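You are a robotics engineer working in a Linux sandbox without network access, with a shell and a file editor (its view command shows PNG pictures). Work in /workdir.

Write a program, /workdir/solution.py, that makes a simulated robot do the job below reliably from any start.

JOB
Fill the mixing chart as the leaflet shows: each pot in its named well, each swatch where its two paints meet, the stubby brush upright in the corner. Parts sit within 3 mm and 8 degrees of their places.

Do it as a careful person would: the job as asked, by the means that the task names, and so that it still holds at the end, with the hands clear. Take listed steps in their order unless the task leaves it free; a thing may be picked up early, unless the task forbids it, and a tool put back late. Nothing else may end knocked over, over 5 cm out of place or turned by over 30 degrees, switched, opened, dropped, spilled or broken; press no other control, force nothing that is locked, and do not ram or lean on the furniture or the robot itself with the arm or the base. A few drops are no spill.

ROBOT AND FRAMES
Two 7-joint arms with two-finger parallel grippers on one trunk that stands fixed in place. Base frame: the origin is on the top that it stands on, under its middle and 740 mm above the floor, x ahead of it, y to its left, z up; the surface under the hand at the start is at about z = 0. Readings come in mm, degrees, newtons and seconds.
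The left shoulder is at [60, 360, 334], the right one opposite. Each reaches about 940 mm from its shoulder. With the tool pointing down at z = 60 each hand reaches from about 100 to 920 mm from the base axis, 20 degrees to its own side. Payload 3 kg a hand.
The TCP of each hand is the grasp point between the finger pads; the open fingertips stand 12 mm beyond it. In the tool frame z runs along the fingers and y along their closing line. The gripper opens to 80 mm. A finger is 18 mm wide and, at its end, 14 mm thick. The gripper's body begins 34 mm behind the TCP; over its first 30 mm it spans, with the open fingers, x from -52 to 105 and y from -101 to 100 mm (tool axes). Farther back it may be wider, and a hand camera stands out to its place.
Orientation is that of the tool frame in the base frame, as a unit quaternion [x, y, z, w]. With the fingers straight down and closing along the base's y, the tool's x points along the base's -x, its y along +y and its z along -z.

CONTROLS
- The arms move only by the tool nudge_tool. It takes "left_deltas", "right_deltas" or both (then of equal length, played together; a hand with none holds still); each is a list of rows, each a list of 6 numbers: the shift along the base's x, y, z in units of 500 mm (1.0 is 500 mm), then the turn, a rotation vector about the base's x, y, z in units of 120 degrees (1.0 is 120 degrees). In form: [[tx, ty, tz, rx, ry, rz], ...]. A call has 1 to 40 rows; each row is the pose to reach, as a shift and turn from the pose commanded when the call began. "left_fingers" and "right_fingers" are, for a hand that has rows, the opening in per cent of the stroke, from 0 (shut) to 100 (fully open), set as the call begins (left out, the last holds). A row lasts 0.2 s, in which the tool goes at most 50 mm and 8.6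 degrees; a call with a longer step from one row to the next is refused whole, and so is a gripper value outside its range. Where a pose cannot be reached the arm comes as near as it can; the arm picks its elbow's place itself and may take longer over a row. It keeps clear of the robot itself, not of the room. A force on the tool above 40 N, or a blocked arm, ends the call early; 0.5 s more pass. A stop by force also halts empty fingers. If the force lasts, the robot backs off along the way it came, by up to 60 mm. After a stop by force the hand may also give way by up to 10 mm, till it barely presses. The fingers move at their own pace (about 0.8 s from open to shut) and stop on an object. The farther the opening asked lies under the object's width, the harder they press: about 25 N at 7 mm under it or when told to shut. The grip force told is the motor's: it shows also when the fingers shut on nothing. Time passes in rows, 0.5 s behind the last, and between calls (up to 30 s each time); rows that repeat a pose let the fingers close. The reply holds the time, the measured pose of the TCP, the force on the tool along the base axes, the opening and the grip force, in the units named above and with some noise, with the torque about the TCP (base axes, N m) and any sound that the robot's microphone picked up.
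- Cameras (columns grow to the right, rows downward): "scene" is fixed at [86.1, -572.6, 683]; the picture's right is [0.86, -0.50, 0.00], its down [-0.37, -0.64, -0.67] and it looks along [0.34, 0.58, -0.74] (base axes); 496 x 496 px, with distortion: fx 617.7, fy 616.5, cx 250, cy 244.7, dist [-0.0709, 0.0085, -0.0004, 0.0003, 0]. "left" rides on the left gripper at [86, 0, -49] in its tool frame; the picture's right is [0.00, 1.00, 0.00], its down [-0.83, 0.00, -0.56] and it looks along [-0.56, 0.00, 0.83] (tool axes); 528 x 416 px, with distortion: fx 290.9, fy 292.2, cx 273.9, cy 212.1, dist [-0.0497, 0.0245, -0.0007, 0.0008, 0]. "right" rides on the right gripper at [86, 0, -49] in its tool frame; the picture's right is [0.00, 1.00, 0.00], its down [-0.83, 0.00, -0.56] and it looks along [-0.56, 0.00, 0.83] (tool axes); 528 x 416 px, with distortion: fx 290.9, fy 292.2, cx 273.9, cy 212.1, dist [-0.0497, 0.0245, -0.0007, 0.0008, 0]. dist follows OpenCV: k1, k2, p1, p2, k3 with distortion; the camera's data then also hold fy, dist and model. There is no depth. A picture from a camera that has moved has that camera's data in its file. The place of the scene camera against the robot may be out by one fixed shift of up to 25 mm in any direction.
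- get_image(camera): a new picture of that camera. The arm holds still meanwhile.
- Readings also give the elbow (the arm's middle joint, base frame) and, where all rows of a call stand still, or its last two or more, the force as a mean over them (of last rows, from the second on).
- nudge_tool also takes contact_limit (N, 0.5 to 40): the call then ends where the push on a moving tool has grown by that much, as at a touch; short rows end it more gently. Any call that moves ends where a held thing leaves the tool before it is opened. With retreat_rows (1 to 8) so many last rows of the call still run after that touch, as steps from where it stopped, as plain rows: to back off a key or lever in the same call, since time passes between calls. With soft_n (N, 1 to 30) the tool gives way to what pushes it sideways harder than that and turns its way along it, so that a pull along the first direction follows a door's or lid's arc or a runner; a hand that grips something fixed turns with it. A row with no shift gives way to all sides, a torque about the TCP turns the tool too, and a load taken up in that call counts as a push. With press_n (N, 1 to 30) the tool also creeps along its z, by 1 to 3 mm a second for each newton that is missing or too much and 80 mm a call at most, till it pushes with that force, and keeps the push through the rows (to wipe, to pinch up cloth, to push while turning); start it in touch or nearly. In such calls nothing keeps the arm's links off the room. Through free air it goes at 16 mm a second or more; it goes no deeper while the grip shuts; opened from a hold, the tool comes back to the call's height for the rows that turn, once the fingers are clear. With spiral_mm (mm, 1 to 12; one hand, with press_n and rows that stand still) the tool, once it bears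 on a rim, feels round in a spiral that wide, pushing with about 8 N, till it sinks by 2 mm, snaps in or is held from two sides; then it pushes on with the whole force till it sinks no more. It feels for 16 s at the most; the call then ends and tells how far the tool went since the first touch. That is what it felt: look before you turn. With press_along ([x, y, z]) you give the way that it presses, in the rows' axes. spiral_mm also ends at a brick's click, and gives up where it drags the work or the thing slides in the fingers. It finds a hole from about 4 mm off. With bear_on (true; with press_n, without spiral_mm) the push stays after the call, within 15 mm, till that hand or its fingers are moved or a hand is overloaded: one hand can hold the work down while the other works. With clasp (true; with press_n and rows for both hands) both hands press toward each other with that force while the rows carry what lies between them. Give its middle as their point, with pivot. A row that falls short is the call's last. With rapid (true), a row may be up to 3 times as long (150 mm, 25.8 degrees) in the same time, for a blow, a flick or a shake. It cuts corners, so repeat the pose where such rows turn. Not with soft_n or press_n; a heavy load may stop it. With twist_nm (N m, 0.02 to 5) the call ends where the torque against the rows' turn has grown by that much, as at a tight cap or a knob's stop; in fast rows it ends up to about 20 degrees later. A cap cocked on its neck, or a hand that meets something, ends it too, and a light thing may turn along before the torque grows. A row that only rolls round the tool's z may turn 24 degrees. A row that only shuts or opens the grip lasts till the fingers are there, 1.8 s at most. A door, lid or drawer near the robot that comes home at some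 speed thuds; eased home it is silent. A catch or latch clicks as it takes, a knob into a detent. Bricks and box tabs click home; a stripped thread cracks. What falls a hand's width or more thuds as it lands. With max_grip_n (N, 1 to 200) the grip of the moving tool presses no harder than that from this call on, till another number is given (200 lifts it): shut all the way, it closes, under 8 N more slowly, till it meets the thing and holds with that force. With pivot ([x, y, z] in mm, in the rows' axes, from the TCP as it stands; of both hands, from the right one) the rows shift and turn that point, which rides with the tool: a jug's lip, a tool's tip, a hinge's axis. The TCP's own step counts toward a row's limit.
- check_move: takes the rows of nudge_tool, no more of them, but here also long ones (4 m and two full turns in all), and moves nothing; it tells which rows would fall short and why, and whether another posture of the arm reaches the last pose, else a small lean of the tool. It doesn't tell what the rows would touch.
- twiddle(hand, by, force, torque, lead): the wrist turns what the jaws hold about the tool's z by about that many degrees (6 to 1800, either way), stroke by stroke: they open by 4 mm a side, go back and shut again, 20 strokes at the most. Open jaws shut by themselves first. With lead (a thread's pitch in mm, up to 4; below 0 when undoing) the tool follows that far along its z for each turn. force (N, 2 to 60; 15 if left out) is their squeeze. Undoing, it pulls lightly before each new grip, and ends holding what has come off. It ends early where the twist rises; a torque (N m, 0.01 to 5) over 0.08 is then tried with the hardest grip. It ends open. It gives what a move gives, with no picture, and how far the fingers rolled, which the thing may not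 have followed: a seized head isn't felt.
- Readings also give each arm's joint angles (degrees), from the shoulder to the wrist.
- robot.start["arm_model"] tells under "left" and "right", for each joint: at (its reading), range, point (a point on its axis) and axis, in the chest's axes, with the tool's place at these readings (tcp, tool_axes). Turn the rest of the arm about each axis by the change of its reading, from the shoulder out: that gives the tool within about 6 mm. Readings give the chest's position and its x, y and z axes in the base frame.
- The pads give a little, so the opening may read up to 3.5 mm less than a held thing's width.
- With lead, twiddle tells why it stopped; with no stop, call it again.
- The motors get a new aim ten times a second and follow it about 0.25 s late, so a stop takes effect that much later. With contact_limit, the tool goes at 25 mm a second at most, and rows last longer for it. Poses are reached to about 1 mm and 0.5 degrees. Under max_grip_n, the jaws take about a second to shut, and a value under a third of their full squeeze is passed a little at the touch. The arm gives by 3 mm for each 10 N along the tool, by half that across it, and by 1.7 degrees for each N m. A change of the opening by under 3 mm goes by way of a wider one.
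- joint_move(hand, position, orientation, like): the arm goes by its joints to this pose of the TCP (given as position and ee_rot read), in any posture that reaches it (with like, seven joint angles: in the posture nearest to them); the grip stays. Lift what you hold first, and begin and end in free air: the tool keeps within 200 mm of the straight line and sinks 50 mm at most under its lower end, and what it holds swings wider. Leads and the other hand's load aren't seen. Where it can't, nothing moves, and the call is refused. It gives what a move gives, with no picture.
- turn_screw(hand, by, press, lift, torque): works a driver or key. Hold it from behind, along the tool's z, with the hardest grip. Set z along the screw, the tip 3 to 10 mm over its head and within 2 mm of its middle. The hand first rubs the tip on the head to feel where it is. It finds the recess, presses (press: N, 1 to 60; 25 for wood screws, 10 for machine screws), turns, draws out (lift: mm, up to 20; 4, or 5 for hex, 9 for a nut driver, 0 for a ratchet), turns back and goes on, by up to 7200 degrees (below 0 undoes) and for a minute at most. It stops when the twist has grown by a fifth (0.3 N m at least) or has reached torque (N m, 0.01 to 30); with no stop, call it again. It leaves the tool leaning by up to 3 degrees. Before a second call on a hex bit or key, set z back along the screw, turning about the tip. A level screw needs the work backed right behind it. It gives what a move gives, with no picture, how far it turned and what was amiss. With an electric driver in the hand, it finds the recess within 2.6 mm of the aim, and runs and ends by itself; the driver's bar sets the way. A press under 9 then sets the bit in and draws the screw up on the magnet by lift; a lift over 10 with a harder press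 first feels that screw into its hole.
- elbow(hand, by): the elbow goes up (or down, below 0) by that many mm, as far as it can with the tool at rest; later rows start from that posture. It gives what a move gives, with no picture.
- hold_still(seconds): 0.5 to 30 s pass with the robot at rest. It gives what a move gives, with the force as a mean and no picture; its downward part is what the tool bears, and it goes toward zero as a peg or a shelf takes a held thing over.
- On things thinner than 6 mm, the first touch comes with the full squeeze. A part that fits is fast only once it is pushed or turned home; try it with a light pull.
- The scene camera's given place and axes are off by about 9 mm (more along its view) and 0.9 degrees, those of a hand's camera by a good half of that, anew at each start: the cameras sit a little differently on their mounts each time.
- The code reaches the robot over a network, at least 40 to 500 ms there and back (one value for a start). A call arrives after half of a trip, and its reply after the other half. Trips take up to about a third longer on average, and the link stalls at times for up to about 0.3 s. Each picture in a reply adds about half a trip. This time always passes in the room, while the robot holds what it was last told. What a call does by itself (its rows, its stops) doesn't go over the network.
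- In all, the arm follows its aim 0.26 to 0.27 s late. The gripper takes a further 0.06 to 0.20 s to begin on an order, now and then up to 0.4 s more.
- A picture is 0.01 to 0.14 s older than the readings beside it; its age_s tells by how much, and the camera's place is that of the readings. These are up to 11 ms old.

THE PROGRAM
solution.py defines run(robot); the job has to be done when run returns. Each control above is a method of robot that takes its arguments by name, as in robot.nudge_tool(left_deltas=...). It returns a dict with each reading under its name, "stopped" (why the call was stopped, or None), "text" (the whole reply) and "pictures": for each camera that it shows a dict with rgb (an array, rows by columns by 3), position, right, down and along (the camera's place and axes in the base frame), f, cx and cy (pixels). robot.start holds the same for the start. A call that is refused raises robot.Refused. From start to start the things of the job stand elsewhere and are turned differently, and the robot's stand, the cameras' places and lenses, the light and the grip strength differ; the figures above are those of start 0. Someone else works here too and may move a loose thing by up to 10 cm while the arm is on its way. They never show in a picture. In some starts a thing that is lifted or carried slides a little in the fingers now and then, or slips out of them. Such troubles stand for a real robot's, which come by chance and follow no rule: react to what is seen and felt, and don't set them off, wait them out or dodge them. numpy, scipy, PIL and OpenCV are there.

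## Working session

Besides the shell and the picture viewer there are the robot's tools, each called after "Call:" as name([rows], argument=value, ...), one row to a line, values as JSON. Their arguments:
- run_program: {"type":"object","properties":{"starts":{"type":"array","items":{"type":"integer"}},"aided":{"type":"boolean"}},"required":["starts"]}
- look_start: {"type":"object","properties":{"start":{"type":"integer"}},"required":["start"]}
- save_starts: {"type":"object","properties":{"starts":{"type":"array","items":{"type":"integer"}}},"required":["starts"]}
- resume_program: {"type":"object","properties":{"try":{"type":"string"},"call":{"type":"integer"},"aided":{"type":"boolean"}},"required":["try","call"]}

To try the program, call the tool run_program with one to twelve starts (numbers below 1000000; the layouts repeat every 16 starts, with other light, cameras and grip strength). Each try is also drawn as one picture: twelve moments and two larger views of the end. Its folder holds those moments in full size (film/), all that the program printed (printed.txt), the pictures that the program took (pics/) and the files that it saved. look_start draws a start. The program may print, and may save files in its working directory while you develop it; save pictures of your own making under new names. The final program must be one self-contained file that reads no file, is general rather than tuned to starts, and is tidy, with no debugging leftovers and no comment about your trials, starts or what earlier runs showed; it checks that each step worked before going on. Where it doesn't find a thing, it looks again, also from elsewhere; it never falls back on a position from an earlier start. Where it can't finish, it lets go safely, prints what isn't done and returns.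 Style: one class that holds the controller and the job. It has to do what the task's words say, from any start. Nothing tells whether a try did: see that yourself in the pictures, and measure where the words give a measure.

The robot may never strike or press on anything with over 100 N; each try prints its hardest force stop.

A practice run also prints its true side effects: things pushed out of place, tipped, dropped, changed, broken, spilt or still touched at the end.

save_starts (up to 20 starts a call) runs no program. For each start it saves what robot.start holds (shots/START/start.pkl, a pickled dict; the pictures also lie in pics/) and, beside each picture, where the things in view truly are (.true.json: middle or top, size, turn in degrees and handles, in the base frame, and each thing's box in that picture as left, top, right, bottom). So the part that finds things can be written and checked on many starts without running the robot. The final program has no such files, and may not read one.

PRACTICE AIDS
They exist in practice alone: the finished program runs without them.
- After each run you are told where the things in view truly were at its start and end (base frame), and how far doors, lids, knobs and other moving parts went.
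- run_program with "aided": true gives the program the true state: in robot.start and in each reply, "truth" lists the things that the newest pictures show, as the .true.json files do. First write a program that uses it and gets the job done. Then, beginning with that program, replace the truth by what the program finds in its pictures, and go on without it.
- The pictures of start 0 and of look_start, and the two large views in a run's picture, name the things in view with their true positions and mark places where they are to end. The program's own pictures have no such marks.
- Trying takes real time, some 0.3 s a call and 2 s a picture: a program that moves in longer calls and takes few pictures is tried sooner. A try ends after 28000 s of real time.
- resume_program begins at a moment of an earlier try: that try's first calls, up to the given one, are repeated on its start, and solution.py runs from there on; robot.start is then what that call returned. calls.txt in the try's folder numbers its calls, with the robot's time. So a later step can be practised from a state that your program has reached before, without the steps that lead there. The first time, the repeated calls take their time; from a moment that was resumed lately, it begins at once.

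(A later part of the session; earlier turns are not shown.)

View /workdir/runs/013_start0/film.png

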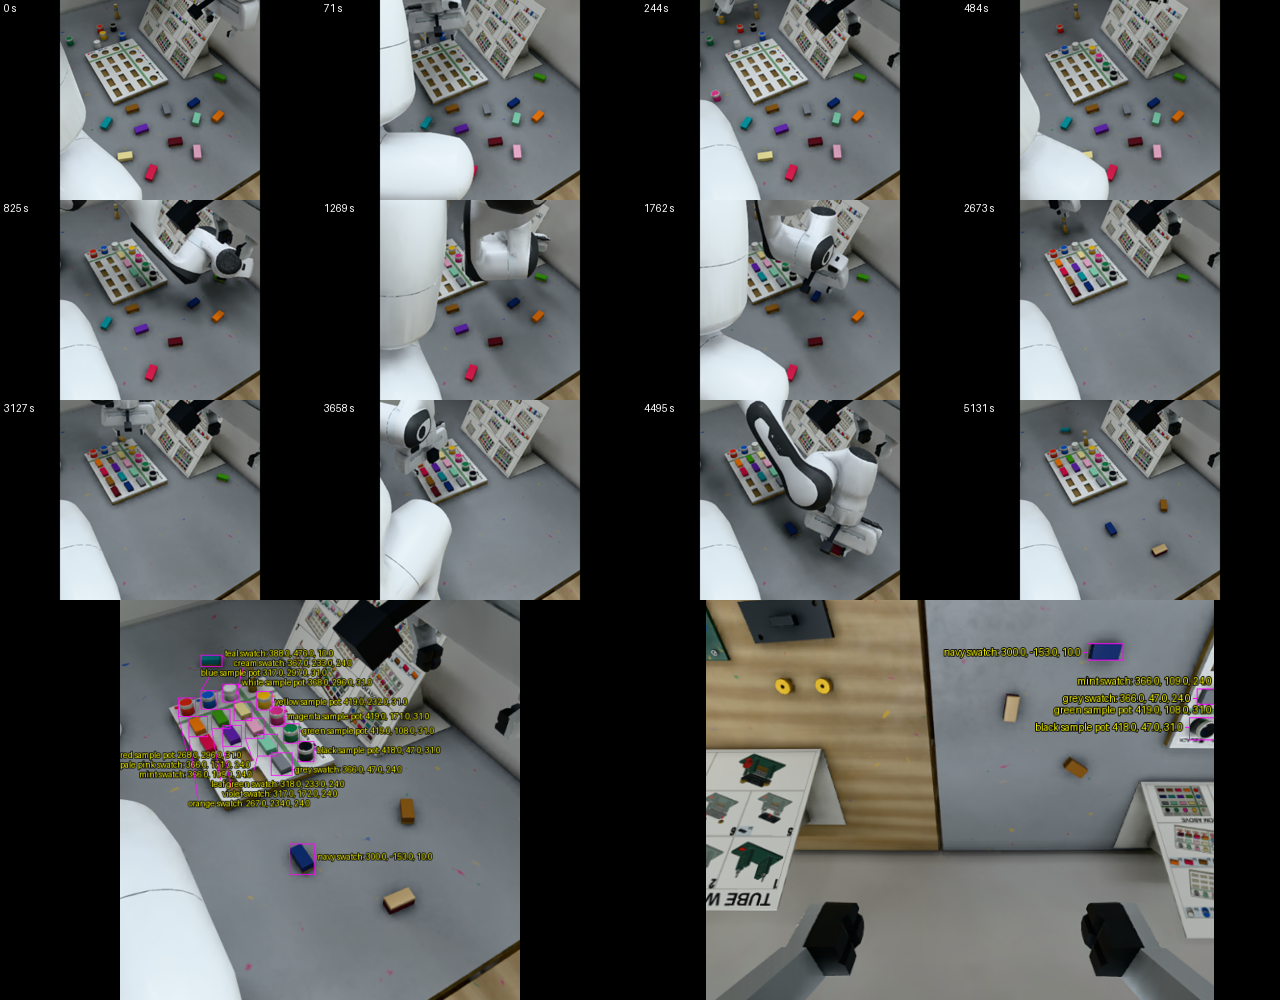

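```bash
cd /workdir; grep -E "TROUBLE|SLIP|SCAN|PLAN|STOP|SOUND|INSERT|SLID|LOST" runs/013_start0/log.txt | sed 's/  */ /g' | sed 's/; the commanded.*//' | cut -c1-170 | awk '$1>1369' | grep -v "{} missing" | head -120
```

```text
1370 2541.5 1995 SCAN (0.45,) {} {'maroon swatch': ([265.0, 46.0, 27.0], 0.93)} missing []
1370 2541.5 1999 PLAN brush [485. 566. 40.] [-0. -0. 1.] ('left', '[485.4 565.5 53. ] y30 t0', 36, 'final', False)
1385 2570.7 2017 GAUGE brush SLID [-0.3 1.3 0. -0.1 0.2 -0. ] 0.50 [ 0.8 1.2 1.6 -0.1 -0. 0. ] 0.52 [-7.2 -0.2 -3.4 0.1 -8. 0.1] 0.58
1388 2579.9 2025 GAUGE brush SLID [ 3. -0.6 -0. -0.1 -0.2 -0. ] 0.61 [ 1.5 -0.6 -0.2 -0.1 0.3 0. ] 0.62 [10.9 -0.6 5.4 0.1 7.2 -0. ] 0.67
1406 2609.8 2056 STOP nudge_tool stopped in row 2 (left hand): it sank and bears again, or is held from two sides
1406 2609.8 2056 INSERT brush left False 7 [3.42 0.88 3.48] [420.3 296.1 68.4] y179 t-1
1411 2618.2 2064 INSERT brush left False 0 [-0.72 0.28 10.99] [416.5 295.6 75.9] y180 t-0
1430 2653.1 2107 STOP nudge_tool stopped in row 2 (left hand): it sank and bears again, or is held from two sides
1430 2653.1 2107 INSERT brush left False 7 [ 2.85 -0.6 3.08] [420.3 294.5 68. ] y180 t0
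1431 2654.2 2108 TROUBLE the brush could not be left where it should
1440 2666.7 2126 PLAN brush [388. 471. 43.] [-0. 0. 1.] ('left', '[388.1 471.1 56. ] y-150 t0', 36, 'final', False)
1449 2684.0 2139 SLIP joint_move brush [419. 293.6 116.3] y179 t0 stopped (left hand): the held thing left the tool
1449 2684.0 2139 TROUBLE the brush slipped out of the fingers
1468 2745.3 2254 SCAN (0.45,) {} {'brush': ([399.0, 450.0, 40.0], 1.0)} missing []
1468 2745.3 2256 PLAN brush [399. 450. 40.] [-0. 0. 1.] ('left', '[398.7 449.7 53. ] y-45 t0', 36, 'final', False)
1478 2770.4 2270 SLIP hold_still brush [419.5 295.3 117.4] y-75 t-0 None
1478 2770.4 2270 TROUBLE the brush slipped out of the fingers
1479 2771.3 2270 STOP joint_move stopped (left hand): the held thing left the tool
1489 2786.5 2306 SCAN (0.25,) {'tumbled': True} {'brush': ([420.0, 355.0, 24.0], -0.41)} missing []
1489 2786.5 2311 PLAN brush [420. 355. 24.] [-0.91 0. -0.41] ('left', '[420.7 367.3 22.6] y-93 t-28', 36, 'final', False)
1494 2823.8 2325 track blue pot seated LOST [ 1.42 2.66 -0. -0. -0. -0. ] sup 0.53 col 1.93 3.15
1494 2823.8 2325 TROUBLE not where it was: blue pot
1504 2840.2 2338 SCAN (0.45,) {} {'blue pot': ([318.0, 296.0, 31.0], 1.0)} missing []
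1504 2840.2 2343 PLAN brush [420. 354. 23.] [-0.93 0.01 -0.37] ('left', '[420.8 366.5 20.7] y-93 t-28', 36, 'final', False)
1509 2855.4 2349 track yellow pot seated LOST [ 0.57 -2.63 -0.14 -1.13 -0.22 0.01] sup 0.44 col 1.30 2.94
1509 2855.4 2349 TROUBLE not where it was: yellow pot
1519 2873.2 2389 SCAN (0.25,) {'tumbled': True} {'yellow pot': ([420.0, 232.0, 31.0], 1.0)} missing []
1519 2873.2 2394 PLAN brush [420. 354. 23.] [-0.93 0.01 -0.37] ('left', '[420.8 366.2 20.7] y-93 t-28', 36, 'final', False)
1524 2910.6 2407 track yellow pot seated LOST [ 0.75 -2.39 0.07 -1.34 -0.51 0. ] sup 0.49 col 1.25 2.97
1524 2910.6 2407 TROUBLE not where it was: yellow pot
1534 2928.6 2439 SCAN (0.25,) {'tumbled': True} {'yellow pot': ([420.0, 232.0, 31.0], 1.0)} missing []
1534 2928.6 2443 PLAN brush [420. 354. 23.] [-0.93 0.01 -0.37] ('left', '[420.9 366.2 20.7] y-93 t-28', 36, 'final', False)
1539 2962.8 2455 track yellow pot seated LOST [ 0.23 -2.9 0.01 -1.53 -0.13 -0. ] sup 0.43 col 1.26 2.96
1539 2962.8 2455 TROUBLE not where it was: yellow pot
1549 2980.7 2465 track red pot seated LOST [-0.2 -0.04 -3.16 0.21 -4.85 0.03] sup 0.51 col 1.07 3.98
1549 2980.7 2489 SCAN (0.25,) {'tumbled': True} {'yellow pot': ([419.0, 231.0, 31.0], 1.0)} missing ['red pot']
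1558 3017.0 2508 SCAN (0.45,) {} {'red pot': ([268.0, 295.0, 31.0], 1.0)} missing []
1558 3017.0 2513 PLAN brush [420. 354. 23.] [-0.93 0.01 -0.37] ('left', '[421.5 366.4 20.7] y-95 t-28', 36, 'final', False)
1563 3032.3 2520 track blue pot seated LOST [ 2. 1.74 -0. -0. 0. 0. ] sup 0.52 col 2.03 3.14
1563 3032.3 2520 track yellow pot seated LOST [ 0.48 -2.31 -0.17 -1.55 0.11 -0. ] sup 0.43 col 1.32 3.13
1563 3032.3 2520 TROUBLE not where it was: blue pot, yellow pot
1573 3048.6 2534 SCAN (0.45,) {} {'blue pot': ([318.0, 296.0, 31.0], 1.0)} missing ['yellow pot']
1582 3080.2 2585 SCAN (0.25,) {'tumbled': True} {'yellow pot': ([419.0, 232.0, 31.0], 1.0)} missing []
1582 3080.2 2589 PLAN brush [420. 354. 23.] [-0.93 0.01 -0.37] ('left', '[420.6 365.8 20.7] y-92 t-28', 36, 'final', False)
1587 3115.4 2602 track yellow pot seated LOST [ 0.4 -2.31 -0.09 -1.34 -0.35 0.01] sup 0.44 col 1.23 2.89
1587 3115.4 2602 TROUBLE not where it was: yellow pot
1597 3133.3 2641 SCAN (0.25,) {'tumbled': True} {'yellow pot': ([420.0, 231.0, 31.0], 1.0)} missing []
1597 3133.3 2646 PLAN brush [420. 354. 23.] [-0.93 0.01 -0.37] ('left', '[420.9 366. 20.7] y-93 t-28', 36, 'final', False)
1614 3193.8 2680 INSERT brush left True 2 [0.08 0.59 2.35] [421.1 298.5 67.8] y74 t84
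1625 3208.2 2690 TRACK orange swatch seated LOST [-0.32 -0.26 -0. -0. 0. -0.03] sup 0.42 col 0.76 3.50
1625 3208.2 2692 TRACK yellow pot seated LOST [-0.32 -0.64 -0. -0. 0. -0. ] sup 0.43 col 1.41 4.11
1634 3222.3 2702 track magenta pot seated LOST [ 2.51 -0.86 -3.69 -0.21 2.42 0.02] sup 0.60 col 1.68 2.64
1634 3222.3 2703 track pale pink swatch seated LOST [ 2.12 -0.01 -0.88 0.61 -5.12 1.16] sup 0.63 col 1.84 3.45
1634 3222.3 2713 SCAN (0.45,) {} {'orange swatch': ([267.0, 233.0, 24.0], 1.0)} missing ['yellow pot', 'magenta pot', 'pale pink swatch']
1643 3264.9 2985 SCAN (0.25,) {'tumbled': True} {'pale pink swatch': ([367.0, 170.0, 24.0], 1.0), 'yellow pot': ([419.0, 232.0, 31.0], 1.0), 'magenta pot': ([419.0, 170.0
1643 3264.9 2992 PLAN leaf green swatch [662. -82. 10.] [0. 0. 1.] ('right', '[661.7 -81.6 21.5] y52 t-20', 70, 'layover', False)
1651 3306.7 3007 TROUBLE the hand has no room at the leaf green swatch
1651 3306.7 3014 PLAN leaf green swatch [664. -80. 10.] [ 0. -0. 1.] ('left', '[663.8 -80.2 21.5] y-136 t48', 70, 'layover', False)
1667 3340.4 3033 GAUGE leaf green swatch SLID [ 2.2 -0. 0. -0. 0.3 0.1] 0.73 [ 1. -0.5 -3.6 -0. -2. 0.9] 0.85 [ 1. -1.5 -3.9 0.1 -2.1 0.4] 0.85
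1676 3353.7 3048 PLAN leaf green swatch [ 512. -156. 7.] [-0. 0. 1.] ('right', '[ 512. -155.5 18.3] y-46 t0', 38, 'final', False)
1691 3383.8 3068 GAUGE leaf green swatch SLID [-1.2 0.2 0.2 0. 2.2 -0.4] 0.63 [1. 0.8 1.9 0.1 0.1 0. ] 0.80 [ 0.5 0.7 1.7 -0. 0.3 0.1] 0.80
1691 3383.8 3068 TROUBLE the leaf green swatch could not be left where it should
1707 3411.0 3195 SCAN (0.25,) {'tumbled': True} {'leaf green swatch': ([318.0, 230.0, 28.0], 1.0)} missing []
1707 3411.0 3196 PLAN leaf green swatch [318. 230. 28.] [ 0. -0. 1.] ('right', '[317.9 230.3 39.5] y91 t0', 38, 'final', False)
1720 3459.6 3217 GAUGE leaf green swatch SLID [-0.9 0.3 0.1 0. 0. 0.8] 0.33 [-0.6 0.4 1. 0. 2.2 0.5] 0.30 [ -5.4 0.4 -2.4 -0.2 -10.9 -0.8] 0.68
1723 3463.0 3221 GAUGE leaf green swatch SLID [-0.5 0.1 0.3 0. 0.3 0. ] 0.70 [ 2.9 0.6 1.5 -0. -0.3 0.4] 0.81 [ 2.9 0.6 1.5 -0. -0.3 0.4] 0.81
1723 3463.0 3221 TROUBLE the leaf green swatch could not be left where it should
1738 3487.4 3237 track brown swatch seated LOST [ 0.28 0.51 1. 3.03 5.56 -1.49] sup 0.71 col 1.59 2.77
1738 3487.4 3241 SCAN (0.45,) {} {'brown swatch': ([267.0, 109.0, 25.0], 0.99)} missing ['leaf green swatch']
1738 3487.4 3298 SCAN (0.25,) {'tumbled': True} {'leaf green swatch': ([317.0, 229.0, 30.0], 1.0)} missing []
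1738 3487.4 3299 PLAN leaf green swatch [317. 229. 30.] [-0.1 0. 1. ] ('right', '[317.4 230.1 41.1] y92 t0', 38, 'final', False)
1751 3536.1 3323 GAUGE leaf green swatch SLID [-0.8 0.7 0.1 -0. -0.7 0.4] 0.63 [ 0. 0.6 0.1 -0.1 -1.9 0.5] 0.64 [-1.3 0.9 -2.4 -0.3 -6.6 -0. ] 0.77
1769 3570.8 3361 STOP nudge_tool stopped in row 2 (right hand): it sank and bears again, or is held from two sides
1769 3570.8 3361 INSERT leaf green swatch right True 7 [-3.76 0.48 -0.3 ] [317.6 231.2 38.2] y90 t-13
1773 3574.7 3364 track brush seated LOST [ 3.21 4.63 0. -0. -0. -0. ] sup 0.67 col 1.12 9.00
1785 3593.7 3423 SCAN (0.25,) {'tumbled': True} {'brush': ([420.0, 294.0, 54.0], 1.0)} missing []
1785 3593.7 3424 PLAN brown swatch [267. 109. 25.] [0.05 0.1 0.99] None
1785 3593.7 3426 PLAN maroon swatch [265. 46. 27.] [ 0.02 -0.36 0.93] ('left', '[260.6 46.2 38.1] y16 t40', 70, 'layover', True)
1794 3637.3 3445 TROUBLE the fingers got no hold of the maroon swatch
1809 3658.8 3458 SCAN (0.45,) {} {'maroon swatch': ([265.0, 46.0, 27.0], 0.94)} missing []
1809 3658.8 3461 PLAN maroon swatch [265. 46. 27.] [ 0.03 -0.35 0.94] ('left', '[260.7 45.9 38.2] y-164 t48', 70, 'layover', False)
1819 3680.6 3473 TROUBLE the fingers got no hold of the maroon swatch
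1833 3700.8 3486 SCAN (0.45,) {} {'maroon swatch': ([265.0, 46.0, 27.0], 0.94)} missing []
1833 3700.8 3489 PLAN maroon swatch [265. 46. 27.] [ 0.02 -0.34 0.94] ('right', '[260.6 46.1 38.2] y16 t20', 70, 'layover', False)
1840 3716.6 3497 TROUBLE the fingers got no hold of the maroon swatch
1852 3731.7 3507 SCAN (0.45,) {} {'maroon swatch': ([265.0, 47.0, 28.0], 0.94)} missing []
1852 3731.7 3509 PLAN maroon swatch [265. 47. 28.] [ 0.03 -0.34 0.94] ('right', '[260.8 46.2 38.6] y-164 t48', 70, 'layover', False)
1860 3748.3 3516 TROUBLE the fingers got no hold of the maroon swatch
1874 3767.1 3527 SCAN (0.45,) {} {'maroon swatch': ([265.0, 46.0, 28.0], 0.94)} missing []
1874 3767.1 3530 PLAN maroon swatch [265. 46. 28.] [ 0.02 -0.34 0.94] ('left', '[260.9 46.2 38.3] y-164 t48', 70, 'layover', False)
1884 3788.0 3540 TROUBLE the fingers got no hold of the maroon swatch
1898 3808.0 3552 SCAN (0.45,) {} {'maroon swatch': ([265.0, 46.0, 27.0], 0.94)} missing []
1898 3808.0 3555 PLAN maroon swatch [265. 46. 27.] [ 0.01 -0.35 0.94] ('right', '[260.7 45.9 38.1] y16 t40', 70, 'layover', False)
1907 3826.7 3564 TROUBLE the fingers got no hold of the maroon swatch
1919 3841.0 3573 SCAN (0.45,) {} {'maroon swatch': ([265.0, 46.0, 27.0], 0.94)} missing []
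1919 3841.0 3576 PLAN maroon swatch [265. 46. 27.] [ 0.02 -0.34 0.94] ('left', '[261. 46. 38.2] y16 t20', 70, 'layover', False)
1931 3864.8 3589 TROUBLE the fingers got no hold of the maroon swatch
1945 3884.0 3603 SCAN (0.45,) {} {'maroon swatch': ([265.0, 46.0, 28.0], 0.93)} missing []
1945 3884.0 3605 PLAN maroon swatch [265. 46. 28.] [ 0.02 -0.36 0.93] ('left', '[260.8 45.9 38.3] y16 t40', 70, 'layover', False)
1957 3907.6 3618 TROUBLE the fingers got no hold of the maroon swatch
1971 3926.5 3630 SCAN (0.45,) {} {'maroon swatch': ([265.0, 46.0, 28.0], 0.94)} missing []
1971 3926.5 3633 PLAN maroon swatch [265. 46. 28.] [ 0.03 -0.33 0.94] ('right', '[260.9 46. 38.5] y-164 t48', 70, 'layover', False)
1979 3943.9 3641 TROUBLE the fingers got no hold of the maroon swatch
1993 3963.1 3653 SCAN (0.45,) {} {'maroon swatch': ([265.0, 46.0, 27.0], 0.94)} missing []
1993 3963.1 3657 PLAN maroon swatch [265. 46. 27.] [ 0.02 -0.35 0.94] ('right', '[260.8 46. 38.2] y16 t20', 70, 'layover', False)
2002 3982.8 3668 TROUBLE the fingers got no hold of the maroon swatch
2014 3997.8 3677 track brown swatch seated LOST [-0.44 2.28 3.38 10.33 2.88 1.13] sup 0.70 col 1.09 3.00
2014 3997.8 3678 SCAN (0.45,) {} {'maroon swatch': ([265.0, 47.0, 28.0], 0.94), 'brown swatch': ([266.0, 111.0, 27.0], 0.98)} missing []
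2014 3997.8 3681 PLAN maroon swatch [265. 47. 28.] [ 0.02 -0.34 0.94] ('left', '[260.7 46.6 38.5] y16 t20', 70, 'layover', False)
2026 4022.4 3694 TROUBLE the fingers got no hold of the maroon swatch
2040 4041.2 3707 SCAN (0.45,) {} {'maroon swatch': ([264.0, 47.0, 27.0], 0.95)} missing []
2040 4041.2 3710 PLAN maroon swatch [264. 47. 27.] [ 0.02 -0.3 0.95] ('right', '[261. 46.8 38.4] y16 t40', 70, 'layover', False)
2049 4059.5 3720 TROUBLE the fingers got no hold of the maroon swatch
2061 4074.0 3730 SCAN (0.45,) {} {'maroon swatch': ([265.0, 49.0, 27.0], 0.92)} missing []
2061 4074.0 3731 PLAN maroon swatch [265. 49. 27.] [ 0.14 -0.35 0.92] None
2061 4074.0 3733 PLAN brown swatch [266. 111. 27.] [0.17 0.08 0.98] ('right', '[267.2 109. 38.6] y91 t0', 38, 'layover', True)
2073 4096.7 3747 GAUGE brown swatch SLID [ 0.5 -0.4 -0. 0. 0. 0.2] 0.14 [-0.1 0.3 -0.5 0.1 0.4 0.5] 0.16 [ -1.9 0.5 -13. -0.1 9.1 0.2] 0.84
2082 4109.5 3759 PLAN maroon swatch [265. 48. 27.] [ 0.14 -0.35 0.92] None
2082 4109.5 3761 PLAN navy swatch [316. 47. 24.] [0. 0. 1.] ('right', '[316.3 46.7 35.5] y90 t0', 38, 'layover', True)
2099 4136.9 3780 PLAN maroon swatch [263. 50. 24.] [ 0.06 -0.39 0.92] None
```

```bash
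cd /workdir; sed 's/  */ /g' runs/013_start0/log.txt | cut -c1-210 | awk '($1>=76 && $1<=88) || ($1>=466 && $1<=476) || ($1>=884 && $1<=892) || ($1>=1052 && $1<=1061) || ($1>=1080 && $1<=1085) || ($1>=1170 && $1<=1175)'
```

```text
 76 112.7 77 look left 20
 77 115.3 78 jm left [264.3 563.9 246.2] y0 t39 err 0.5 dq 0.0 [-33. -18. 1. 151. -20. 82. -23.] w 80.1 arm [48.] 
 79 116.5 80 look left 21
 79 116.5 128 SCAN (0.1,) {} {'red pot': ([368.0, 489.0, 17.0], 1.0), 'white pot': ([311.0, 373.0, 17.0], 1.0), 'brush': ([488.0, 565.0, 40.0], 1.0), 'blue pot': ([435.0, 373.0, 17.0], 1.0), 'yellow pot': ([360
 79 116.5 131 PLAN yellow pot [360. 427. 17.] [-0. -0. 1.] ('left', '[359.7 426.7 26. ] y30 t28', 46, 'final', False)
 80 145.5 139 jm left [359.8 426.4 75.5] y30 t28 err 0.6 dq 0.0 [-17. 7. 2. 154. 9. 46. 7.] w 80.1 arm [55.] 
 81 147.2 140 fingers 46.0 46.3 0.0 F [-0.3, -0.8, 0.9]
 83 148.3 141 look left 22
 83 148.3 141 track white pot loose ok [ 0.15 -0.13 -0. 0. -0. -0. ] sup 0.82 col 1.27 5.51
 83 148.3 141 track blue pot loose ok [-0.42 0.06 0. -0. 0. -0. ] sup 0.80 col 1.27 4.06
 83 148.3 141 TRACK yellow pot loose ok [-0.22 -0.32 0. 0. 0. -0. ] sup 0.91 col 1.31 5.26
 84 149.7 142 sl [359.5 426.4 76. ] err [ 0.29 0.23 -0.4 -0. -0.07 0.12] F [-1.1, -0.2, -0.2] dq 0.0 w 46.3 
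 85 152.4 142 sl [359.5 426.4 26. ] err [ 0.39 -0.17 -1.1 -0. -0.07 0.12] 5 F [0.3, -0.5, 0.1] dq 10.0 w 46.3 
 86 153.9 143 fingers 0 29.3 25.8 F [-0.1, -0.7, -0.1]
 87 155.2 144 SLIP nudge_tool yellow pot [360.3 425.8 76.7] y30 t28 None
 87 155.2 144 TROUBLE the yellow pot slipped out of the fingers
 88 156.0 145 STOP nudge_tool stopped in row 1 (left hand): the held thing left the tool; the commanded pose is now the measured one [-0.4, -0.4, -1.2] [360.4 425.8 76.5] y30 t28
 88 156.0 145 sl [360.3 425.8 76. ] err [0.1 0. 0.5 0.02 0.03 0.14] F [-0.4, -0.4, -1.2] dq 0.0 w 0.0 stopped in row 1 (
 88 156.0 145 SEEK yellow pot
 466 814.0 636 jm right [ 339.6 -369.9 470.4] y-0 t-0 err 0.6 dq 0.0 [ -2. -51. 0. 141. -0. 90. -2.] w 30.4 arm [31.] 
 467 817.7 638 jm left [527.1 224. 348. ] y-60 t18 err 0.8 dq 2.0 [ 33. -7. -9. 123. -21. 73. -27.] w 80.4 arm [55.] 
 468 819.8 639 jm left [526.5 -44. 116.7] y-134 t48 err 1.2 dq 2.0 [ 69. 37. -19. 106. -45. 57. -50.] w 80.4 arm [32.] 
 469 822.3 640 jm left [652.2 -75. 71.9] y-134 t48 err 0.6 dq 2.0 [ 58. 59. -17. 75. -40. 59. -61.] w 80.4 arm [35.] 
 470 823.8 641 fingers 70.0 69.9 0.1 F [0.3, -0.4, -0.2]
 472 825.0 642 look left 79
 472 825.0 642 TRACK leaf green swatch loose ok [ 0.76 0.27 -0. 0. -0. -0.09] sup 0.79 col 1.35 4.81
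 473 826.3 643 sl [652.5 -74.8 71.5] err [-0.45 -0.35 -0.9 -0.05 -0.25 0.05] F [-0.5, -0.7, -0.4] dq 0.0 w 69.9 
 474 829.0 644 sl [652.5 -74.8 21.5] err [-0.15 -0.15 1.1 0. -0.11 0.11] 5 F [-0.3, 0.5, 0.3] dq 6.0 w 69.9 
 475 830.6 645 fingers 0 47.0 25.4 F [-0.2, -0.1, -0.6]
 476 832.1 645 fingers 70.0 70.1 0.0 F [-0.3, 0.2, 0.7]
 476 832.1 645 TROUBLE the fingers got no hold of the leaf green swatch
 884 1653.6 1226 jm right [ 484.7 -132.1 71.3] y11 t-0 err 1.1 dq 1.0 [ 29. 19. -0. 140. -0. 21. 17.] w 79.9 arm [47.] 
 885 1655.7 1227 fingers 38.0 37.8 0.0 F [1.5, -0.3, -0.4]
 887 1656.8 1228 look right 143
 887 1656.8 1229 TRACK navy swatch loose ok [ 0.87 0.92 -0. 0. -0. -0.68] sup 0.79 col 1.88 4.31
 887 1656.8 1229 track orange swatch loose ok [ 0.28 -0.26 -0. 0. 0. 0.17] sup 0.69 col 1.41 2.87
 888 1658.3 1229 sl [ 486. -132.2 71.5] err [ 0.41 -0.04 0.1 0.21 0.25 -0.07] F [0.3, 0.3, 0.2] dq 1.0 w 37.8 
 889 1661.0 1230 sl [ 486. -132.2 21.5] err [-1.09 -0.94 -0.9 0.21 0.25 -0.07] 5 F [0.5, -0.7, 0.0] dq 8.0 w 37.8 
 890 1662.7 1231 fingers 0 21.5 25.0 F [0.0, -0.2, -0.2]
 891 1663.9 1232 sl [ 485.7 -132.4 71.5] err [ 0.18 -0.5 0.7 0.06 -0.05 0.06] F [0.6, 0.4, 0.2] dq 8.0 w 21.5 
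 892 1666.3 1233 SLIP joint_move navy swatch [316.4 45.1 84.6] y90 t0 stopped (right hand): the held thing left the tool; the commanded pose is now the measured one
 892 1666.3 1233 TROUBLE the navy swatch slipped out of the fingers
 892 1666.3 1233 SEEK navy swatch
1052 2001.3 1615 look left 167
1052 2001.3 1615 TRACK maroon swatch loose ok [ 1.54 -0.22 -0. -0. -0. -0.19] sup 0.77 col 1.85 3.89
1053 2002.6 1615 sl [ 344.2 -236.5 71.5] err [-0.34 -0.43 0.8 -0.23 0.04 -0.13] F [0.3, -1.0, 0.9] dq 0.0 w 38.4 
1054 2005.3 1616 sl [ 344.2 -236.5 21.5] err [-1.04 1.17 0.6 -0.23 0.04 -0.13] 5 F [0.1, 0.2, -0.1] dq 6.0 w 38.4 
1055 2007.0 1617 fingers 0 21.0 25.2 F [-0.2, -0.4, 0.8]
1056 2008.0 1618 sl [ 344. -236.2 71.5] err [-0.98 -0.63 -0.1 0.17 -0.03 -0.1 ] F [0.5, -0.2, 0.0] dq 6.0 w 21.0 
1057 2010.3 1620 jm left [ 321. -103. 83.9] y-55 t0 err 0.8 dq 1.0 [ 59. 22. 2. 131. -2. 27. 7.] w 21.0 arm [43.] 
1058 2012.1 1621 jm left [267. 48. 86.8] y-90 t0 err 0.7 dq 6.0 [ 51. 4. 5. 160. -2. 16. -32.] w 21.0 arm [56.] 
1060 2013.2 1622 look left 168
1060 2013.2 1624 GAUGE maroon swatch False [-0.3 -0.6 -0.1 0.1 -0.3 0.3] 0.71 [-0.5 -0.6 -0.3 0.1 -0.1 0.3] 0.72 [-0.5 -0.6 -0.3 0.1 -0.1 0.3] 0.72
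1060 2013.2 1624 BOARD [-0.02 -0.62 -0.01] 0.88 dz -0.16
1061 2016.9 1626 SLIP nudge_tool maroon swatch [268. 47.4 58. ] y-90 t-0 stopped in row 2 (left hand): the force on the tool changed by as much as was asked; the commanded pose now lies on the row's line, as fa
1061 2016.9 1626 TROUBLE the maroon swatch slipped out of the fingers
1081 2051.5 1648 look right 172
1081 2051.5 1648 TRACK maroon swatch loose ok [-0.7 -0.62 -0. -0. 0. 0.59] sup 0.79 col 2.53 4.71
1082 2052.9 1649 sl [260.4 45.2 88.7] err [ 0.84 0.63 0.18 -0.17 -0.12 -0.05] F [0.7, -0.3, 0.4] dq 0.0 w 69.6 
1083 2055.6 1650 sl [260.4 45.2 38.7] err [-0.16 0.63 1.38 -0.08 0. -0.07] 5 F [0.1, 0.2, 0.3] dq 7.0 w 69.6 
1084 2057.3 1651 fingers 0 47.0 24.5 F [-1.1, -0.4, 0.7]
1085 2059.0 1652 fingers 70.0 69.9 0.0 F [0.6, 0.7, 0.2]
1085 2059.0 1652 TROUBLE the fingers got no hold of the maroon swatch
1171 2202.2 1751 look right 188
1171 2202.2 1751 TRACK maroon swatch loose ok [-0.28 -0.11 -0. -0. 0. -0.08] sup 0.79 col 2.59 4.72
1172 2203.5 1751 sl [260.7 45.3 88. ] err [ 0.3 0.41 -0.21 -0.1 -0.35 0.2 ] F [-0.4, -0.7, -0.4] dq 0.0 w 69.9 
1173 2206.2 1752 sl [260.7 45.3 38. ] err [-0.9 0.61 -0.51 0.15 0.28 0.15] 5 F [0.1, 0.0, 0.7] dq 8.0 w 69.9 
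1174 2207.9 1754 fingers 0 46.9 24.0 F [-1.9, -0.3, 1.2]
1175 2209.0 1755 STOP nudge_tool stopped in row 1 (right hand): the force on the tool passed its limit at 40 N (the readings are from after the stop); the commanded pose is now the measured one [0.2, 0.3, -0.1]
1175 2209.0 1755 fingers 70.0 65.9 0.2 F [0.2, 0.3, -0.1]
1175 2209.0 1755 TROUBLE the fingers got no hold of the maroon swatch
```

```bash
cd /workdir; for r in 0 2 5 9; do grep -E "REFUSED" runs/013_start$r/log.txt | sed 's/  */ /g; s/array//g; s/joint_move//g' | cut -d' ' -f5- | cut -c1-250 | sort | uniq -c | sort -rn | head -24; done; grep -E "PLAN magenta" runs/013_start9/log.txt | sed 's/  */ /g' | cut -c1-150 | head -20
```

```text
      4 REFUSED  left ('[ 244.8 -387.5 71.5] y87 t15', ([[ 67., 53., 11., 82., -7., 32., -195.]]), 'arm', ([16.]), 'hand', ([11.])) it found no way there; nothing moved
      4 REFUSED  left ('[ 244.8 -387.5 71.5] y87 t0', ([[ 59., 65., 29., 62., -30., 61., -184.]]), 'arm', ([4.]), 'hand', ([12.])) it found no way there; nothing moved
      4 REFUSED  left ('[ 244.8 -387.5 71.5] y-93 t-15', ([[ 55., 57., 27., 80., -28., 34., -3.]]), 'arm', ([34.]), 'hand', ([11.])) it found no way there; nothing moved
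      3 REFUSED  left ('[ 244.8 -387.5 71.5] y-93 t-0', ([[ 59., 65., 29., 62., -30., 61., -4.]]), 'arm', ([4.]), 'hand', ([12.])) it found no way there; nothing moved
      2 REFUSED  left ('[ 143.8 -227.1 71.5] y-94 t-0', ([[ 82., 31., 0., 117., -0., 32., -12.]]), 'arm', ([35.]), 'hand', ([32.])) it found no way there; nothing moved
      1 REFUSED  left ('[ 246.9 -376.9 72.6] y-109 t-2', ([[ 58., 59., 26., 71., -29., 53., -20.]]), 'arm', ([15.]), 'hand', ([13.])) it found no way there; nothing moved
      1 REFUSED  left ('[ 143.8 -227. 71.5] y-94 t-0', ([[ 82., 31., 0., 117., -0., 32., -12.]]), 'arm', ([35.]), 'hand', ([32.])) it found no way there; nothing moved
      1 REFUSED  left ('[ 143.8 -227. 116.5] y-94 t-0', ([[ 82., 26., 0., 118., -0., 36., -12.]]), 'arm', ([38.]), 'hand', ([39.])) it found no way there; nothing moved
      4 REFUSED  left ('[ 239.4 -359.3 71.5] y112 t0', ([[ 56., 58., 29., 74., -30., 55., -158.]]), 'arm', ([20.]), 'hand', ([8.])) it found no way there; nothing moved
      4 REFUSED  left ('[ 239.4 -359.3 71.5] y112 t-15', ([[ 62., 73., 32., 44., -28., 84., -164.]]), 'arm', ([3.]), 'hand', ([15.])) it found no way there; nothing moved
      4 REFUSED  left ('[ 239.4 -359.3 71.5] y-68 t15', ([[ 62., 73., 32., 44., -28., 84., 16.]]), 'arm', ([3.]), 'hand', ([15.])) it found no way there; nothing moved
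      4 REFUSED  left ('[ 239.4 -359.3 71.5] y-68 t-0', ([[ 56., 58., 29., 74., -30., 55., 22.]]), 'arm', ([20.]), 'hand', ([8.])) it found no way there; nothing moved
      3 REFUSED  right ('[185.5 271.2 76. ] y150 t-0', ([[ 79., 37., 0., 105., -0., 38., -71.]]), 'arm', ([32.]), 'hand', ([28.])) it found no way there; nothing moved
      2 REFUSED  right ('[185.6 271.1 76. ] y165 t-0', ([[ 79., 37., 0., 105., -0., 38., -86.]]), 'arm', ([32.]), 'hand', ([28.])) it found no way there; nothing moved
      2 REFUSED  right ('[185.5 271.3 76. ] y105 t-0', ([[ 79., 37., 0., 105., -0., 38., -26.]]), 'arm', ([32.]), 'hand', ([21.])) it found no way there; nothing moved
      1 REFUSED  right ('[193.7 257.4 75.6] y148 t-0', ([[ 76., 35., 1., 108., -1., 36., -70.]]), 'arm', ([32.]), 'hand', ([43.])) it found no way there; nothing moved
      1 REFUSED  right ('[185.5 271.2 76. ] y165 t0', ([[ 79., 37., 0., 105., -0., 38., -86.]]), 'arm', ([32.]), 'hand', ([27.])) it found no way there; nothing moved
      1 REFUSED  right ('[185.5 271.2 76. ] y165 t-0', ([[ 79., 37., 0., 105., -0., 38., -86.]]), 'arm', ([32.]), 'hand', ([27.])) it found no way there; nothing moved
      1 REFUSED  right ('[185.5 271.2 76. ] y120 t0', ([[ 79., 37., 0., 105., -0., 38., -41.]]), 'arm', ([32.]), 'hand', ([29.])) it found no way there; nothing moved
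      1 REFUSED  right ('[185.5 271.2 76. ] y120 t-0', ([[ 79., 37., 0., 105., -0., 38., -41.]]), 'arm', ([32.]), 'hand', ([29.])) it found no way there; nothing moved
      1 REFUSED  right ('[185.5 271.2 76. ] y105 t0', ([[ 79., 37., 0., 105., -0., 38., -26.]]), 'arm', ([32.]), 'hand', ([21.])) it found no way there; nothing moved
      1 REFUSED  right ('[185.5 271.2 121. ] y120 t0', ([[ 79., 32., 0., 106., -0., 42., -41.]]), 'arm', ([34.]), 'hand', ([35.])) it found no way there; nothing moved
      1 REFUSED  right ('[185.5 271.2 121. ] y105 t0', ([[ 79., 32., 0., 106., -0., 42., -26.]]), 'arm', ([34.]), 'hand', ([28.])) it found no way there; nothing moved
      1 REFUSED  right ('[185.4 271.2 76. ] y120 t-0', ([[ 79., 37., 0., 105., -0., 38., -41.]]), 'arm', ([32.]), 'hand', ([28.])) it found no way there; nothing moved
      8 REFUSED  right ('[182.8 322.9 76. ] y30 t28', ([[ 52., 65., 38., 65., -15., 78., 52.]]), 'arm', ([27.]), 'hand', ([10.])) it found no way there; nothing moved
      8 REFUSED  right ('[182.8 322.9 76. ] y150 t-0', ([[ 55., 49., 29., 90., -30., 48., -54.]]), 'arm', ([9.]), 'hand', ([2.])) it found no way there; nothing moved
      8 REFUSED  right ('[182.8 322.9 76. ] y15 t40', ([[65., 61., 11., 63., 24., 81., 48.]]), 'arm', ([37.]), 'hand', ([16.])) it found no way there; nothing moved
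      8 REFUSED  right ('[182.8 322.9 76. ] y-45 t40', ([[ 33., 57., 47., 106., 3., 16., 102.]]), 'arm', ([34.]), 'hand', ([15.])) it found no way there; nothing moved
      7 REFUSED  right ('[182.8 322.9 76. ] y-180 t0', ([[ 55., 49., 29., 90., -30., 48., -84.]]), 'arm', ([9.]), 'hand', ([2.])) it found no way there; nothing moved
      6 REFUSED  right ('[182.8 322.9 76. ] y-150 t-20', ([[ 51., 60., 36., 74., -18., 68., -125.]]), 'arm', ([16.]), 'hand', ([6.])) it found no way there; nothing moved
      4 REFUSED  right ('[183.8 323.4 76. ] y180 t-15', ([[ 48., 54., 36., 87., -18., 51., -96.]]), 'arm', ([32.]), 'hand', ([18.])) it found no way there; nothing moved
      4 REFUSED  right ('[183.8 323.4 76. ] y165 t-15', ([[ 48., 52., 35., 92., -17., 45., -81.]]), 'arm', ([31.]), 'hand', ([20.])) it found no way there; nothing moved
      4 REFUSED  right ('[183.8 323.4 76. ] y165 t-0', ([[ 55., 49., 29., 90., -30., 48., -69.]]), 'arm', ([10.]), 'hand', ([5.])) it found no way there; nothing moved
      4 REFUSED  right ('[183.8 323.4 76. ] y135 t-0', ([[ 55., 49., 29., 90., -30., 48., -39.]]), 'arm', ([10.]), 'hand', ([6.])) it found no way there; nothing moved
      4 REFUSED  right ('[183.8 323.4 76. ] y-165 t0', ([[ 55., 49., 29., 90., -30., 48., -99.]]), 'arm', ([10.]), 'hand', ([6.])) it found no way there; nothing moved
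      4 REFUSED  right ('[183.8 323.4 76. ] y-165 t-15', ([[ 50., 55., 35., 83., -19., 57., -109.]]), 'arm', ([24.]), 'hand', ([18.])) it found no way there; nothing moved
      4 REFUSED  right ('[183.3 323.8 76. ] y180 t-15', ([[ 49., 54., 36., 87., -18., 51., -96.]]), 'arm', ([32.]), 'hand', ([17.])) it found no way there; nothing moved
      4 REFUSED  right ('[183.3 323.8 76. ] y135 t-15', ([[ 70., 42., 9., 99., 13., 32., -69.]]), 'arm', ([19.]), 'hand', ([18.])) it found no way there; nothing moved
      4 REFUSED  right ('[183.3 323.8 76. ] y-165 t-15', ([[ 50., 55., 35., 83., -19., 57., -109.]]), 'arm', ([23.]), 'hand', ([18.])) it found no way there; nothing moved
      4 REFUSED  right ('[182.8 322.9 76. ] y165 t-0', ([[ 55., 49., 29., 90., -30., 48., -69.]]), 'arm', ([9.]), 'hand', ([4.])) it found no way there; nothing moved
      4 REFUSED  right ('[182.8 322.9 76. ] y135 t-0', ([[ 55., 49., 29., 90., -30., 48., -38.]]), 'arm', ([9.]), 'hand', ([5.])) it found no way there; nothing moved
      4 REFUSED  right ('[182.8 322.9 76. ] y120 t-15', ([[ 72., 42., 8., 102., 11., 27., -52.]]), 'arm', ([26.]), 'hand', ([8.])) it found no way there; nothing moved
      4 REFUSED  right ('[182.8 322.9 76. ] y-60 t40', ([[ 39., 52., 43., 110., 17., 3., 104.]]), 'arm', ([31.]), 'hand', ([14.])) it found no way there; nothing moved
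      4 REFUSED  right ('[182.8 322.9 76. ] y-180 t-15', ([[ 48., 53., 36., 88., -18., 51., -96.]]), 'arm', ([32.]), 'hand', ([17.])) it found no way there; nothing moved
      4 REFUSED  right ('[182.8 322.9 76. ] y-165 t-15', ([[ 50., 55., 35., 83., -19., 57., -109.]]), 'arm', ([24.]), 'hand', ([18.])) it found no way there; nothing moved
      4 REFUSED  left ('[206. 277.5 209.2] y-65 t36', ([[ 80., -47., -41., 170., -32., 91., 6.]]), 'arm', ([30.]), 'hand', ([50.])) it found no way there; nothing moved
      4  right ('[183.3 323.8 76. ] y135 t-0', ([[ 55., 50., 29., 90., -30., 48., -39.]]), 'arm', ([9.]), 'hand', ([5.])) it found no way there; nothing moved
      3 REFUSED  right ('[183.8 323.4 76. ] y150 t-15', ([[ 48., 50., 34., 95., -18., 38., -66.]]), 'arm', ([31.]), 'hand', ([18.])) it found no way there; nothing moved
 127 208.6 186 PLAN magenta pot [184. 323. 17.] [0. 0. 1.] ('right', '[183.8 323.4 26. ] y135 t0', 46, 'final', False)
 135 220.1 193 PLAN magenta pot [184. 323. 17.] [0. 0. 1.] ('right', '[183.8 323.4 26. ] y-165 t0', 46, 'final', False)
 141 225.1 199 PLAN magenta pot [184. 323. 17.] [0. 0. 1.] ('right', '[183.8 323.4 26. ] y120 t-15', 46, 'final', False)
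 146 230.2 209 PLAN magenta pot [184. 323. 17.] [0. 0. 1.] ('left', '[183.8 323.4 26. ] y30 t54', 46, 'final', False)
 154 245.1 223 PLAN magenta pot [184. 323. 17.] [0. 0. 1.] ('right', '[183.8 323.4 26. ] y135 t-15', 46, 'final', False)
 160 257.6 237 PLAN magenta pot [184. 323. 17.] [0. 0. 1.] ('right', '[183.8 323.4 26. ] y150 t-15', 46, 'final', False)
 165 269.5 248 PLAN magenta pot [184. 323. 17.] [0. 0. 1.] ('right', '[183.8 323.4 26. ] y165 t-15', 46, 'final', False)
 170 277.7 257 PLAN magenta pot [184. 323. 17.] [0. 0. 1.] ('left', '[183.8 323.4 26. ] y-60 t54', 46, 'final', False)
 178 291.8 272 PLAN magenta pot [184. 323. 17.] [0. 0. 1.] ('right', '[183.8 323.4 26. ] y-165 t-15', 46, 'final', False)
 185 307.8 283 PLAN magenta pot [184. 323. 17.] [0. 0. 1.] ('right', '[183.8 323.4 26. ] y180 t-15', 46, 'final', False)
 190 314.6 292 PLAN magenta pot [184. 323. 17.] [0. 0. 1.] ('right', '[183.8 323.4 26. ] y165 t0', 46, 'final', False)
 196 322.6 300 PLAN magenta pot [184. 323. 17.] [0. 0. 1.] ('right', '[183.8 323.4 26. ] y-0 t40', 46, 'final', False)
 225 371.4 337 PLAN magenta pot [183. 324. 18.] [0. 0. 1.] ('right', '[183.3 323.7 26. ] y-30 t40', 46, 'final', False)
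 247 419.6 370 PLAN magenta pot [183. 324. 18.] [0. 0. 1.] ('right', '[183.3 323.7 26. ] y-15 t40', 46, 'final', False)
 808 1412.6 1219 PLAN magenta pot [183. 323. 18.] [-0. 0. 1.] ('right', '[182.8 322.9 26. ] y15 t40', 46, 'final', False)
 815 1424.6 1229 PLAN magenta pot [183. 323. 18.] [-0. 0. 1.] ('right', '[182.8 322.9 26. ] y30 t28', 46, 'final', False)
 820 1431.2 1237 PLAN magenta pot [183. 323. 18.] [-0. 0. 1.] ('right', '[182.8 322.9 26. ] y-45 t40', 46, 'final', False)
 826 1439.8 1247 PLAN magenta pot [183. 323. 18.] [-0. 0. 1.] ('right', '[182.8 322.9 26. ] y-150 t-20', 46, 'final', False)
 832 1449.3 1257 PLAN magenta pot [183. 323. 18.] [-0. 0. 1.] ('right', '[182.8 322.9 26. ] y150 t0', 46, 'final', False)
 838 1457.2 1266 PLAN magenta pot [183. 323. 18.] [-0. 0. 1.] ('right', '[182.8 322.9 26. ] y-180 t0', 46, 'final', False)
```

```bash
cd /workdir; sed 's/  */ /g' runs/013_start2/log.txt | sed 's/; the commanded.*//'| cut -c1-190 | awk '($1>=262 && $1<=272)'; sed 's/  */ /g' runs/013_start9/log.txt | sed 's/; the commanded.*//'| cut -c1-190 | awk '($1>=544 && $1<=555)'; python3 -c "
import pickle,numpy as np
s=pickle.load(open('shots/0/start.pkl','rb'))
for k,v in s['arm_model']['left'].items(): print(k,np.round(v,1).tolist())"
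```

```text
 262 435.5 340 jm left [291.4 -98.4 81.4] y-92 t-16 err 0.5 dq 3.0 [ 34. 22. 27. 142. 8. 7. -42.] w 21.2 arm [43.] 
 263 437.4 341 jm left [368.9 70.2 85.4] y-90 t-15 err 0.3 dq 3.0 [ -5. 14. 46. 156. 19. 4. -70.] w 21.2 arm [51.] 
 265 438.7 343 look left 47
 265 438.7 343 GAUGE pale pink swatch False [ 0.6 0.3 -0. 0. -0.3 -0. ] 0.79 [ 0.6 0.3 -0.3 -0. 0.5 0. ] 0.76 [ 0.6 0.3 -0.3 -0. 0.5 0. ] 0.76
 265 438.7 343 BOARD [-0.31 0.11 0.02] 0.91 dz 0.26
 266 441.9 345 sl [368.9 69.9 47.2] err [-0.13 0.02 -0.23 0.2 0.06 0.12] 6 F [0.3, 0.1, 0.8] dq 11.0 w 21.2 
 267 443.8 347 STOP nudge_tool stopped in row 6 (left hand): the force on the tool passed its limit at 40 N (the readings are from after the stop)
 267 443.8 347 sl [368.9 69.9 33.2] err [-0.53 -0.38 3.27 0.2 0.06 0.12] 3.5 F [0.5, -1.0, -0.4] dq 2.0 w 21.2 stopped in row 6 (
 267 443.8 347 peck [-0.34 0.55 0.77] [-1. -0.5 -0.4]
 267 443.8 347 INSERT pale pink swatch left True 1 [-0.34 0.55 0.77] [368.4 69.5 36.5] y-90 t-15
 268 445.3 348 fingers 29.7 29.3 0.0 F [-0.2, -0.4, -0.8]
 269 446.4 348 sl [368.8 69.8 85.6] err [ 0.7 -0.29 -0.03 0.31 0.05 0.09] F [0.2, -0.3, -0.2] dq 13.0 w 29.3 
 271 447.5 349 look left 48
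 271 447.5 350 BOARD [-0.22 0.28 -0.03] 0.88 dz -0.09
 271 447.5 350 track green pot seated ok [-0.1 1.33 -0. 0. 0. 0. ] sup 0.70 col 2.09 2.87
 271 447.5 350 track magenta pot seated ok [-0.56 0.6 -0. 0. -0. 0. ] sup 0.77 col 3.14 3.52
 271 447.5 350 track yellow pot seated ok [-0.14 0.26 -0. -0. -0. -0. ] sup 0.84 col 3.58 4.04
 271 447.5 350 TRACK pale pink swatch seated LOST [-0.04 0.27 -0. -0. 0. -0.39] sup 0.80 col 3.95 2.69
 271 447.5 350 SEEK pale pink swatch
 272 450.6 351 jm left [458.3 222.7 259.1] y-48 t-1 err 0.7 dq 1.0 [ -4. -18. 24. 149. 9. 47. -36.] w 29.3 arm [47.] 
 545 924.8 742 look left 75
 545 924.8 742 GAUGE grey swatch False [-0.3 1.2 0.1 0. 0.4 -0.2] 0.77 [-0.2 1.3 0.2 0. 0.5 -0.4] 0.76 [-1.9 1.1 -0.2 0.1 0.7 0.2] 0.78
 545 924.8 742 BOARD [-0.91 -0.59 -0.06] 0.89 dz 0.03
 546 927.8 744 sl [369.3 46.3 47.1] err [ 0.05 0. -0.19 -0. 0.22 0.16] 6 F [0.4, -0.1, 0.0] dq 8.0 w 21.6 
 547 929.1 745 sl [369.3 46.3 33.1] err [-0.25 0. 10.01 0.08 0.14 0.17] 3.5 F [-0.3, 1.0, 0.7] dq 1.0 w 21.6 stopped in row 4 (
 547 929.1 745 peck [-0.48 0.03 7.51] [1. 0.3 0.7]
 548 930.0 746 sl [369.2 47.5 47.1] err [-0.15 0.05 0.21 -0. 0.22 0.16] 6 F [-0.1, 0.4, -0.6] dq 1.0 w 21.6 
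 549 931.4 747 sl [369.2 47.5 33.1] err [-0.25 -0.65 9.61 -0. 0.22 0.16] 3.5 F [-0.3, 0.1, -0.6] dq 1.0 w 21.6 stopped in row 4 (
 549 931.4 747 peck [0.1 0.04 7.12] [ 0.1 0.3 -0.6]
 550 932.2 747 sl [369.3 45. 47.1] err [-0.06 0.55 0.21 -0.08 -0.22 -0.11] 6 F [-0.3, 0.2, -0.2] dq 1.0 w 21.6 
 551 934.1 749 STOP nudge_tool stopped in row 6 (left hand): the force on the tool passed its limit at 40 N (the readings are from after the stop)
 551 934.1 749 sl [369.3 45. 33.1] err [ 0.04 -0.25 3.11 -0.08 -0.22 -0.11] 3.5 F [-0.2, -1.8, -0.8] dq 2.0 w 21.6 stopped in row 6 (
 551 934.1 749 peck [-2.01 -0.33 0.61] [-1.8 0.21 -0.8 ]
 551 934.1 749 INSERT grey swatch left True 3 [-2.01 -0.34 0.61] [369.3 44.8 36.2] y-90 t-15
 552 935.8 750 fingers 30.1 30.5 0.1 F [0.0, 0.4, -0.8]
 553 936.8 750 sl [369.3 45. 85.7] err [-0.37 -0.18 -0.55 0.1 -0.16 -0.08] F [0.3, 0.6, 0.0] dq 10.0 w 30.5 
 555 938.0 751 look left 76
 555 938.0 751 BOARD [ 0.11 -0.17 0.05] 0.88 dz 0.28
 555 938.0 752 track black pot seated ok [ 0.14 1.17 -0. 0. 0. 0. ] sup 0.77 col 1.52 3.87
 555 938.0 752 TRACK grey swatch seated ok [ 0.4 -0.51 0. 0. -0. 0.05] sup 0.79 col 3.37 2.78
 555 938.0 758 PLAN leaf green swatch [ 299. -241. 10.] [ 0. -0. 1.] ('left', '[ 299.3 -240.8 21.5] y-119 t-15', 60, 'final', False)
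at [3.4, -2.0, 1.0, 129.4, 0.0, 52.6, 4.4]
range [[-164.0, 164.0], [-99.0, 99.0], [-164.0, 164.0], [6.0, 174.0], [-164.0, 164.0], [-33.0, 179.0], [-209.0, 119.0]]
point [[60.0, 360.0, 0.0], [60.0, 360.0, 0.0], [49.0, 360.6, 315.8], [131.2, 354.4, 318.7], [485.2, 327.4, 150.7], [485.2, 327.4, 150.7], [573.0, 320.8, 43.7]]
axis [[0.0, 0.0, -1.0], [0.1, 1.0, 0.0], [0.0, -0.0, -1.0], [0.1, 1.0, 0.0], [-0.8, 0.1, 0.6], [0.1, 1.0, 0.0], [0.0, -0.0, 1.0]]Traceback (most recent call last):
  File "<string>", line 4, in <module>
    for k,v in s['arm_model']['left'].items(): print(k,np.round(v,1).tolist())
                                                       ~~~~~~~~^^^^^
    return _wrapfunc(a, 'round', decimals=decimals, out=out)
    return _wrapit(obj, method, *args, **kwds)
    result = getattr(arr, method)(*args, **kwds)
numpy._core._exceptions._UFuncOutputCastingError: Cannot cast ufunc 'multiply' output from dtype('float64') to dtype('bool') with casting rule 'same_kind'
```

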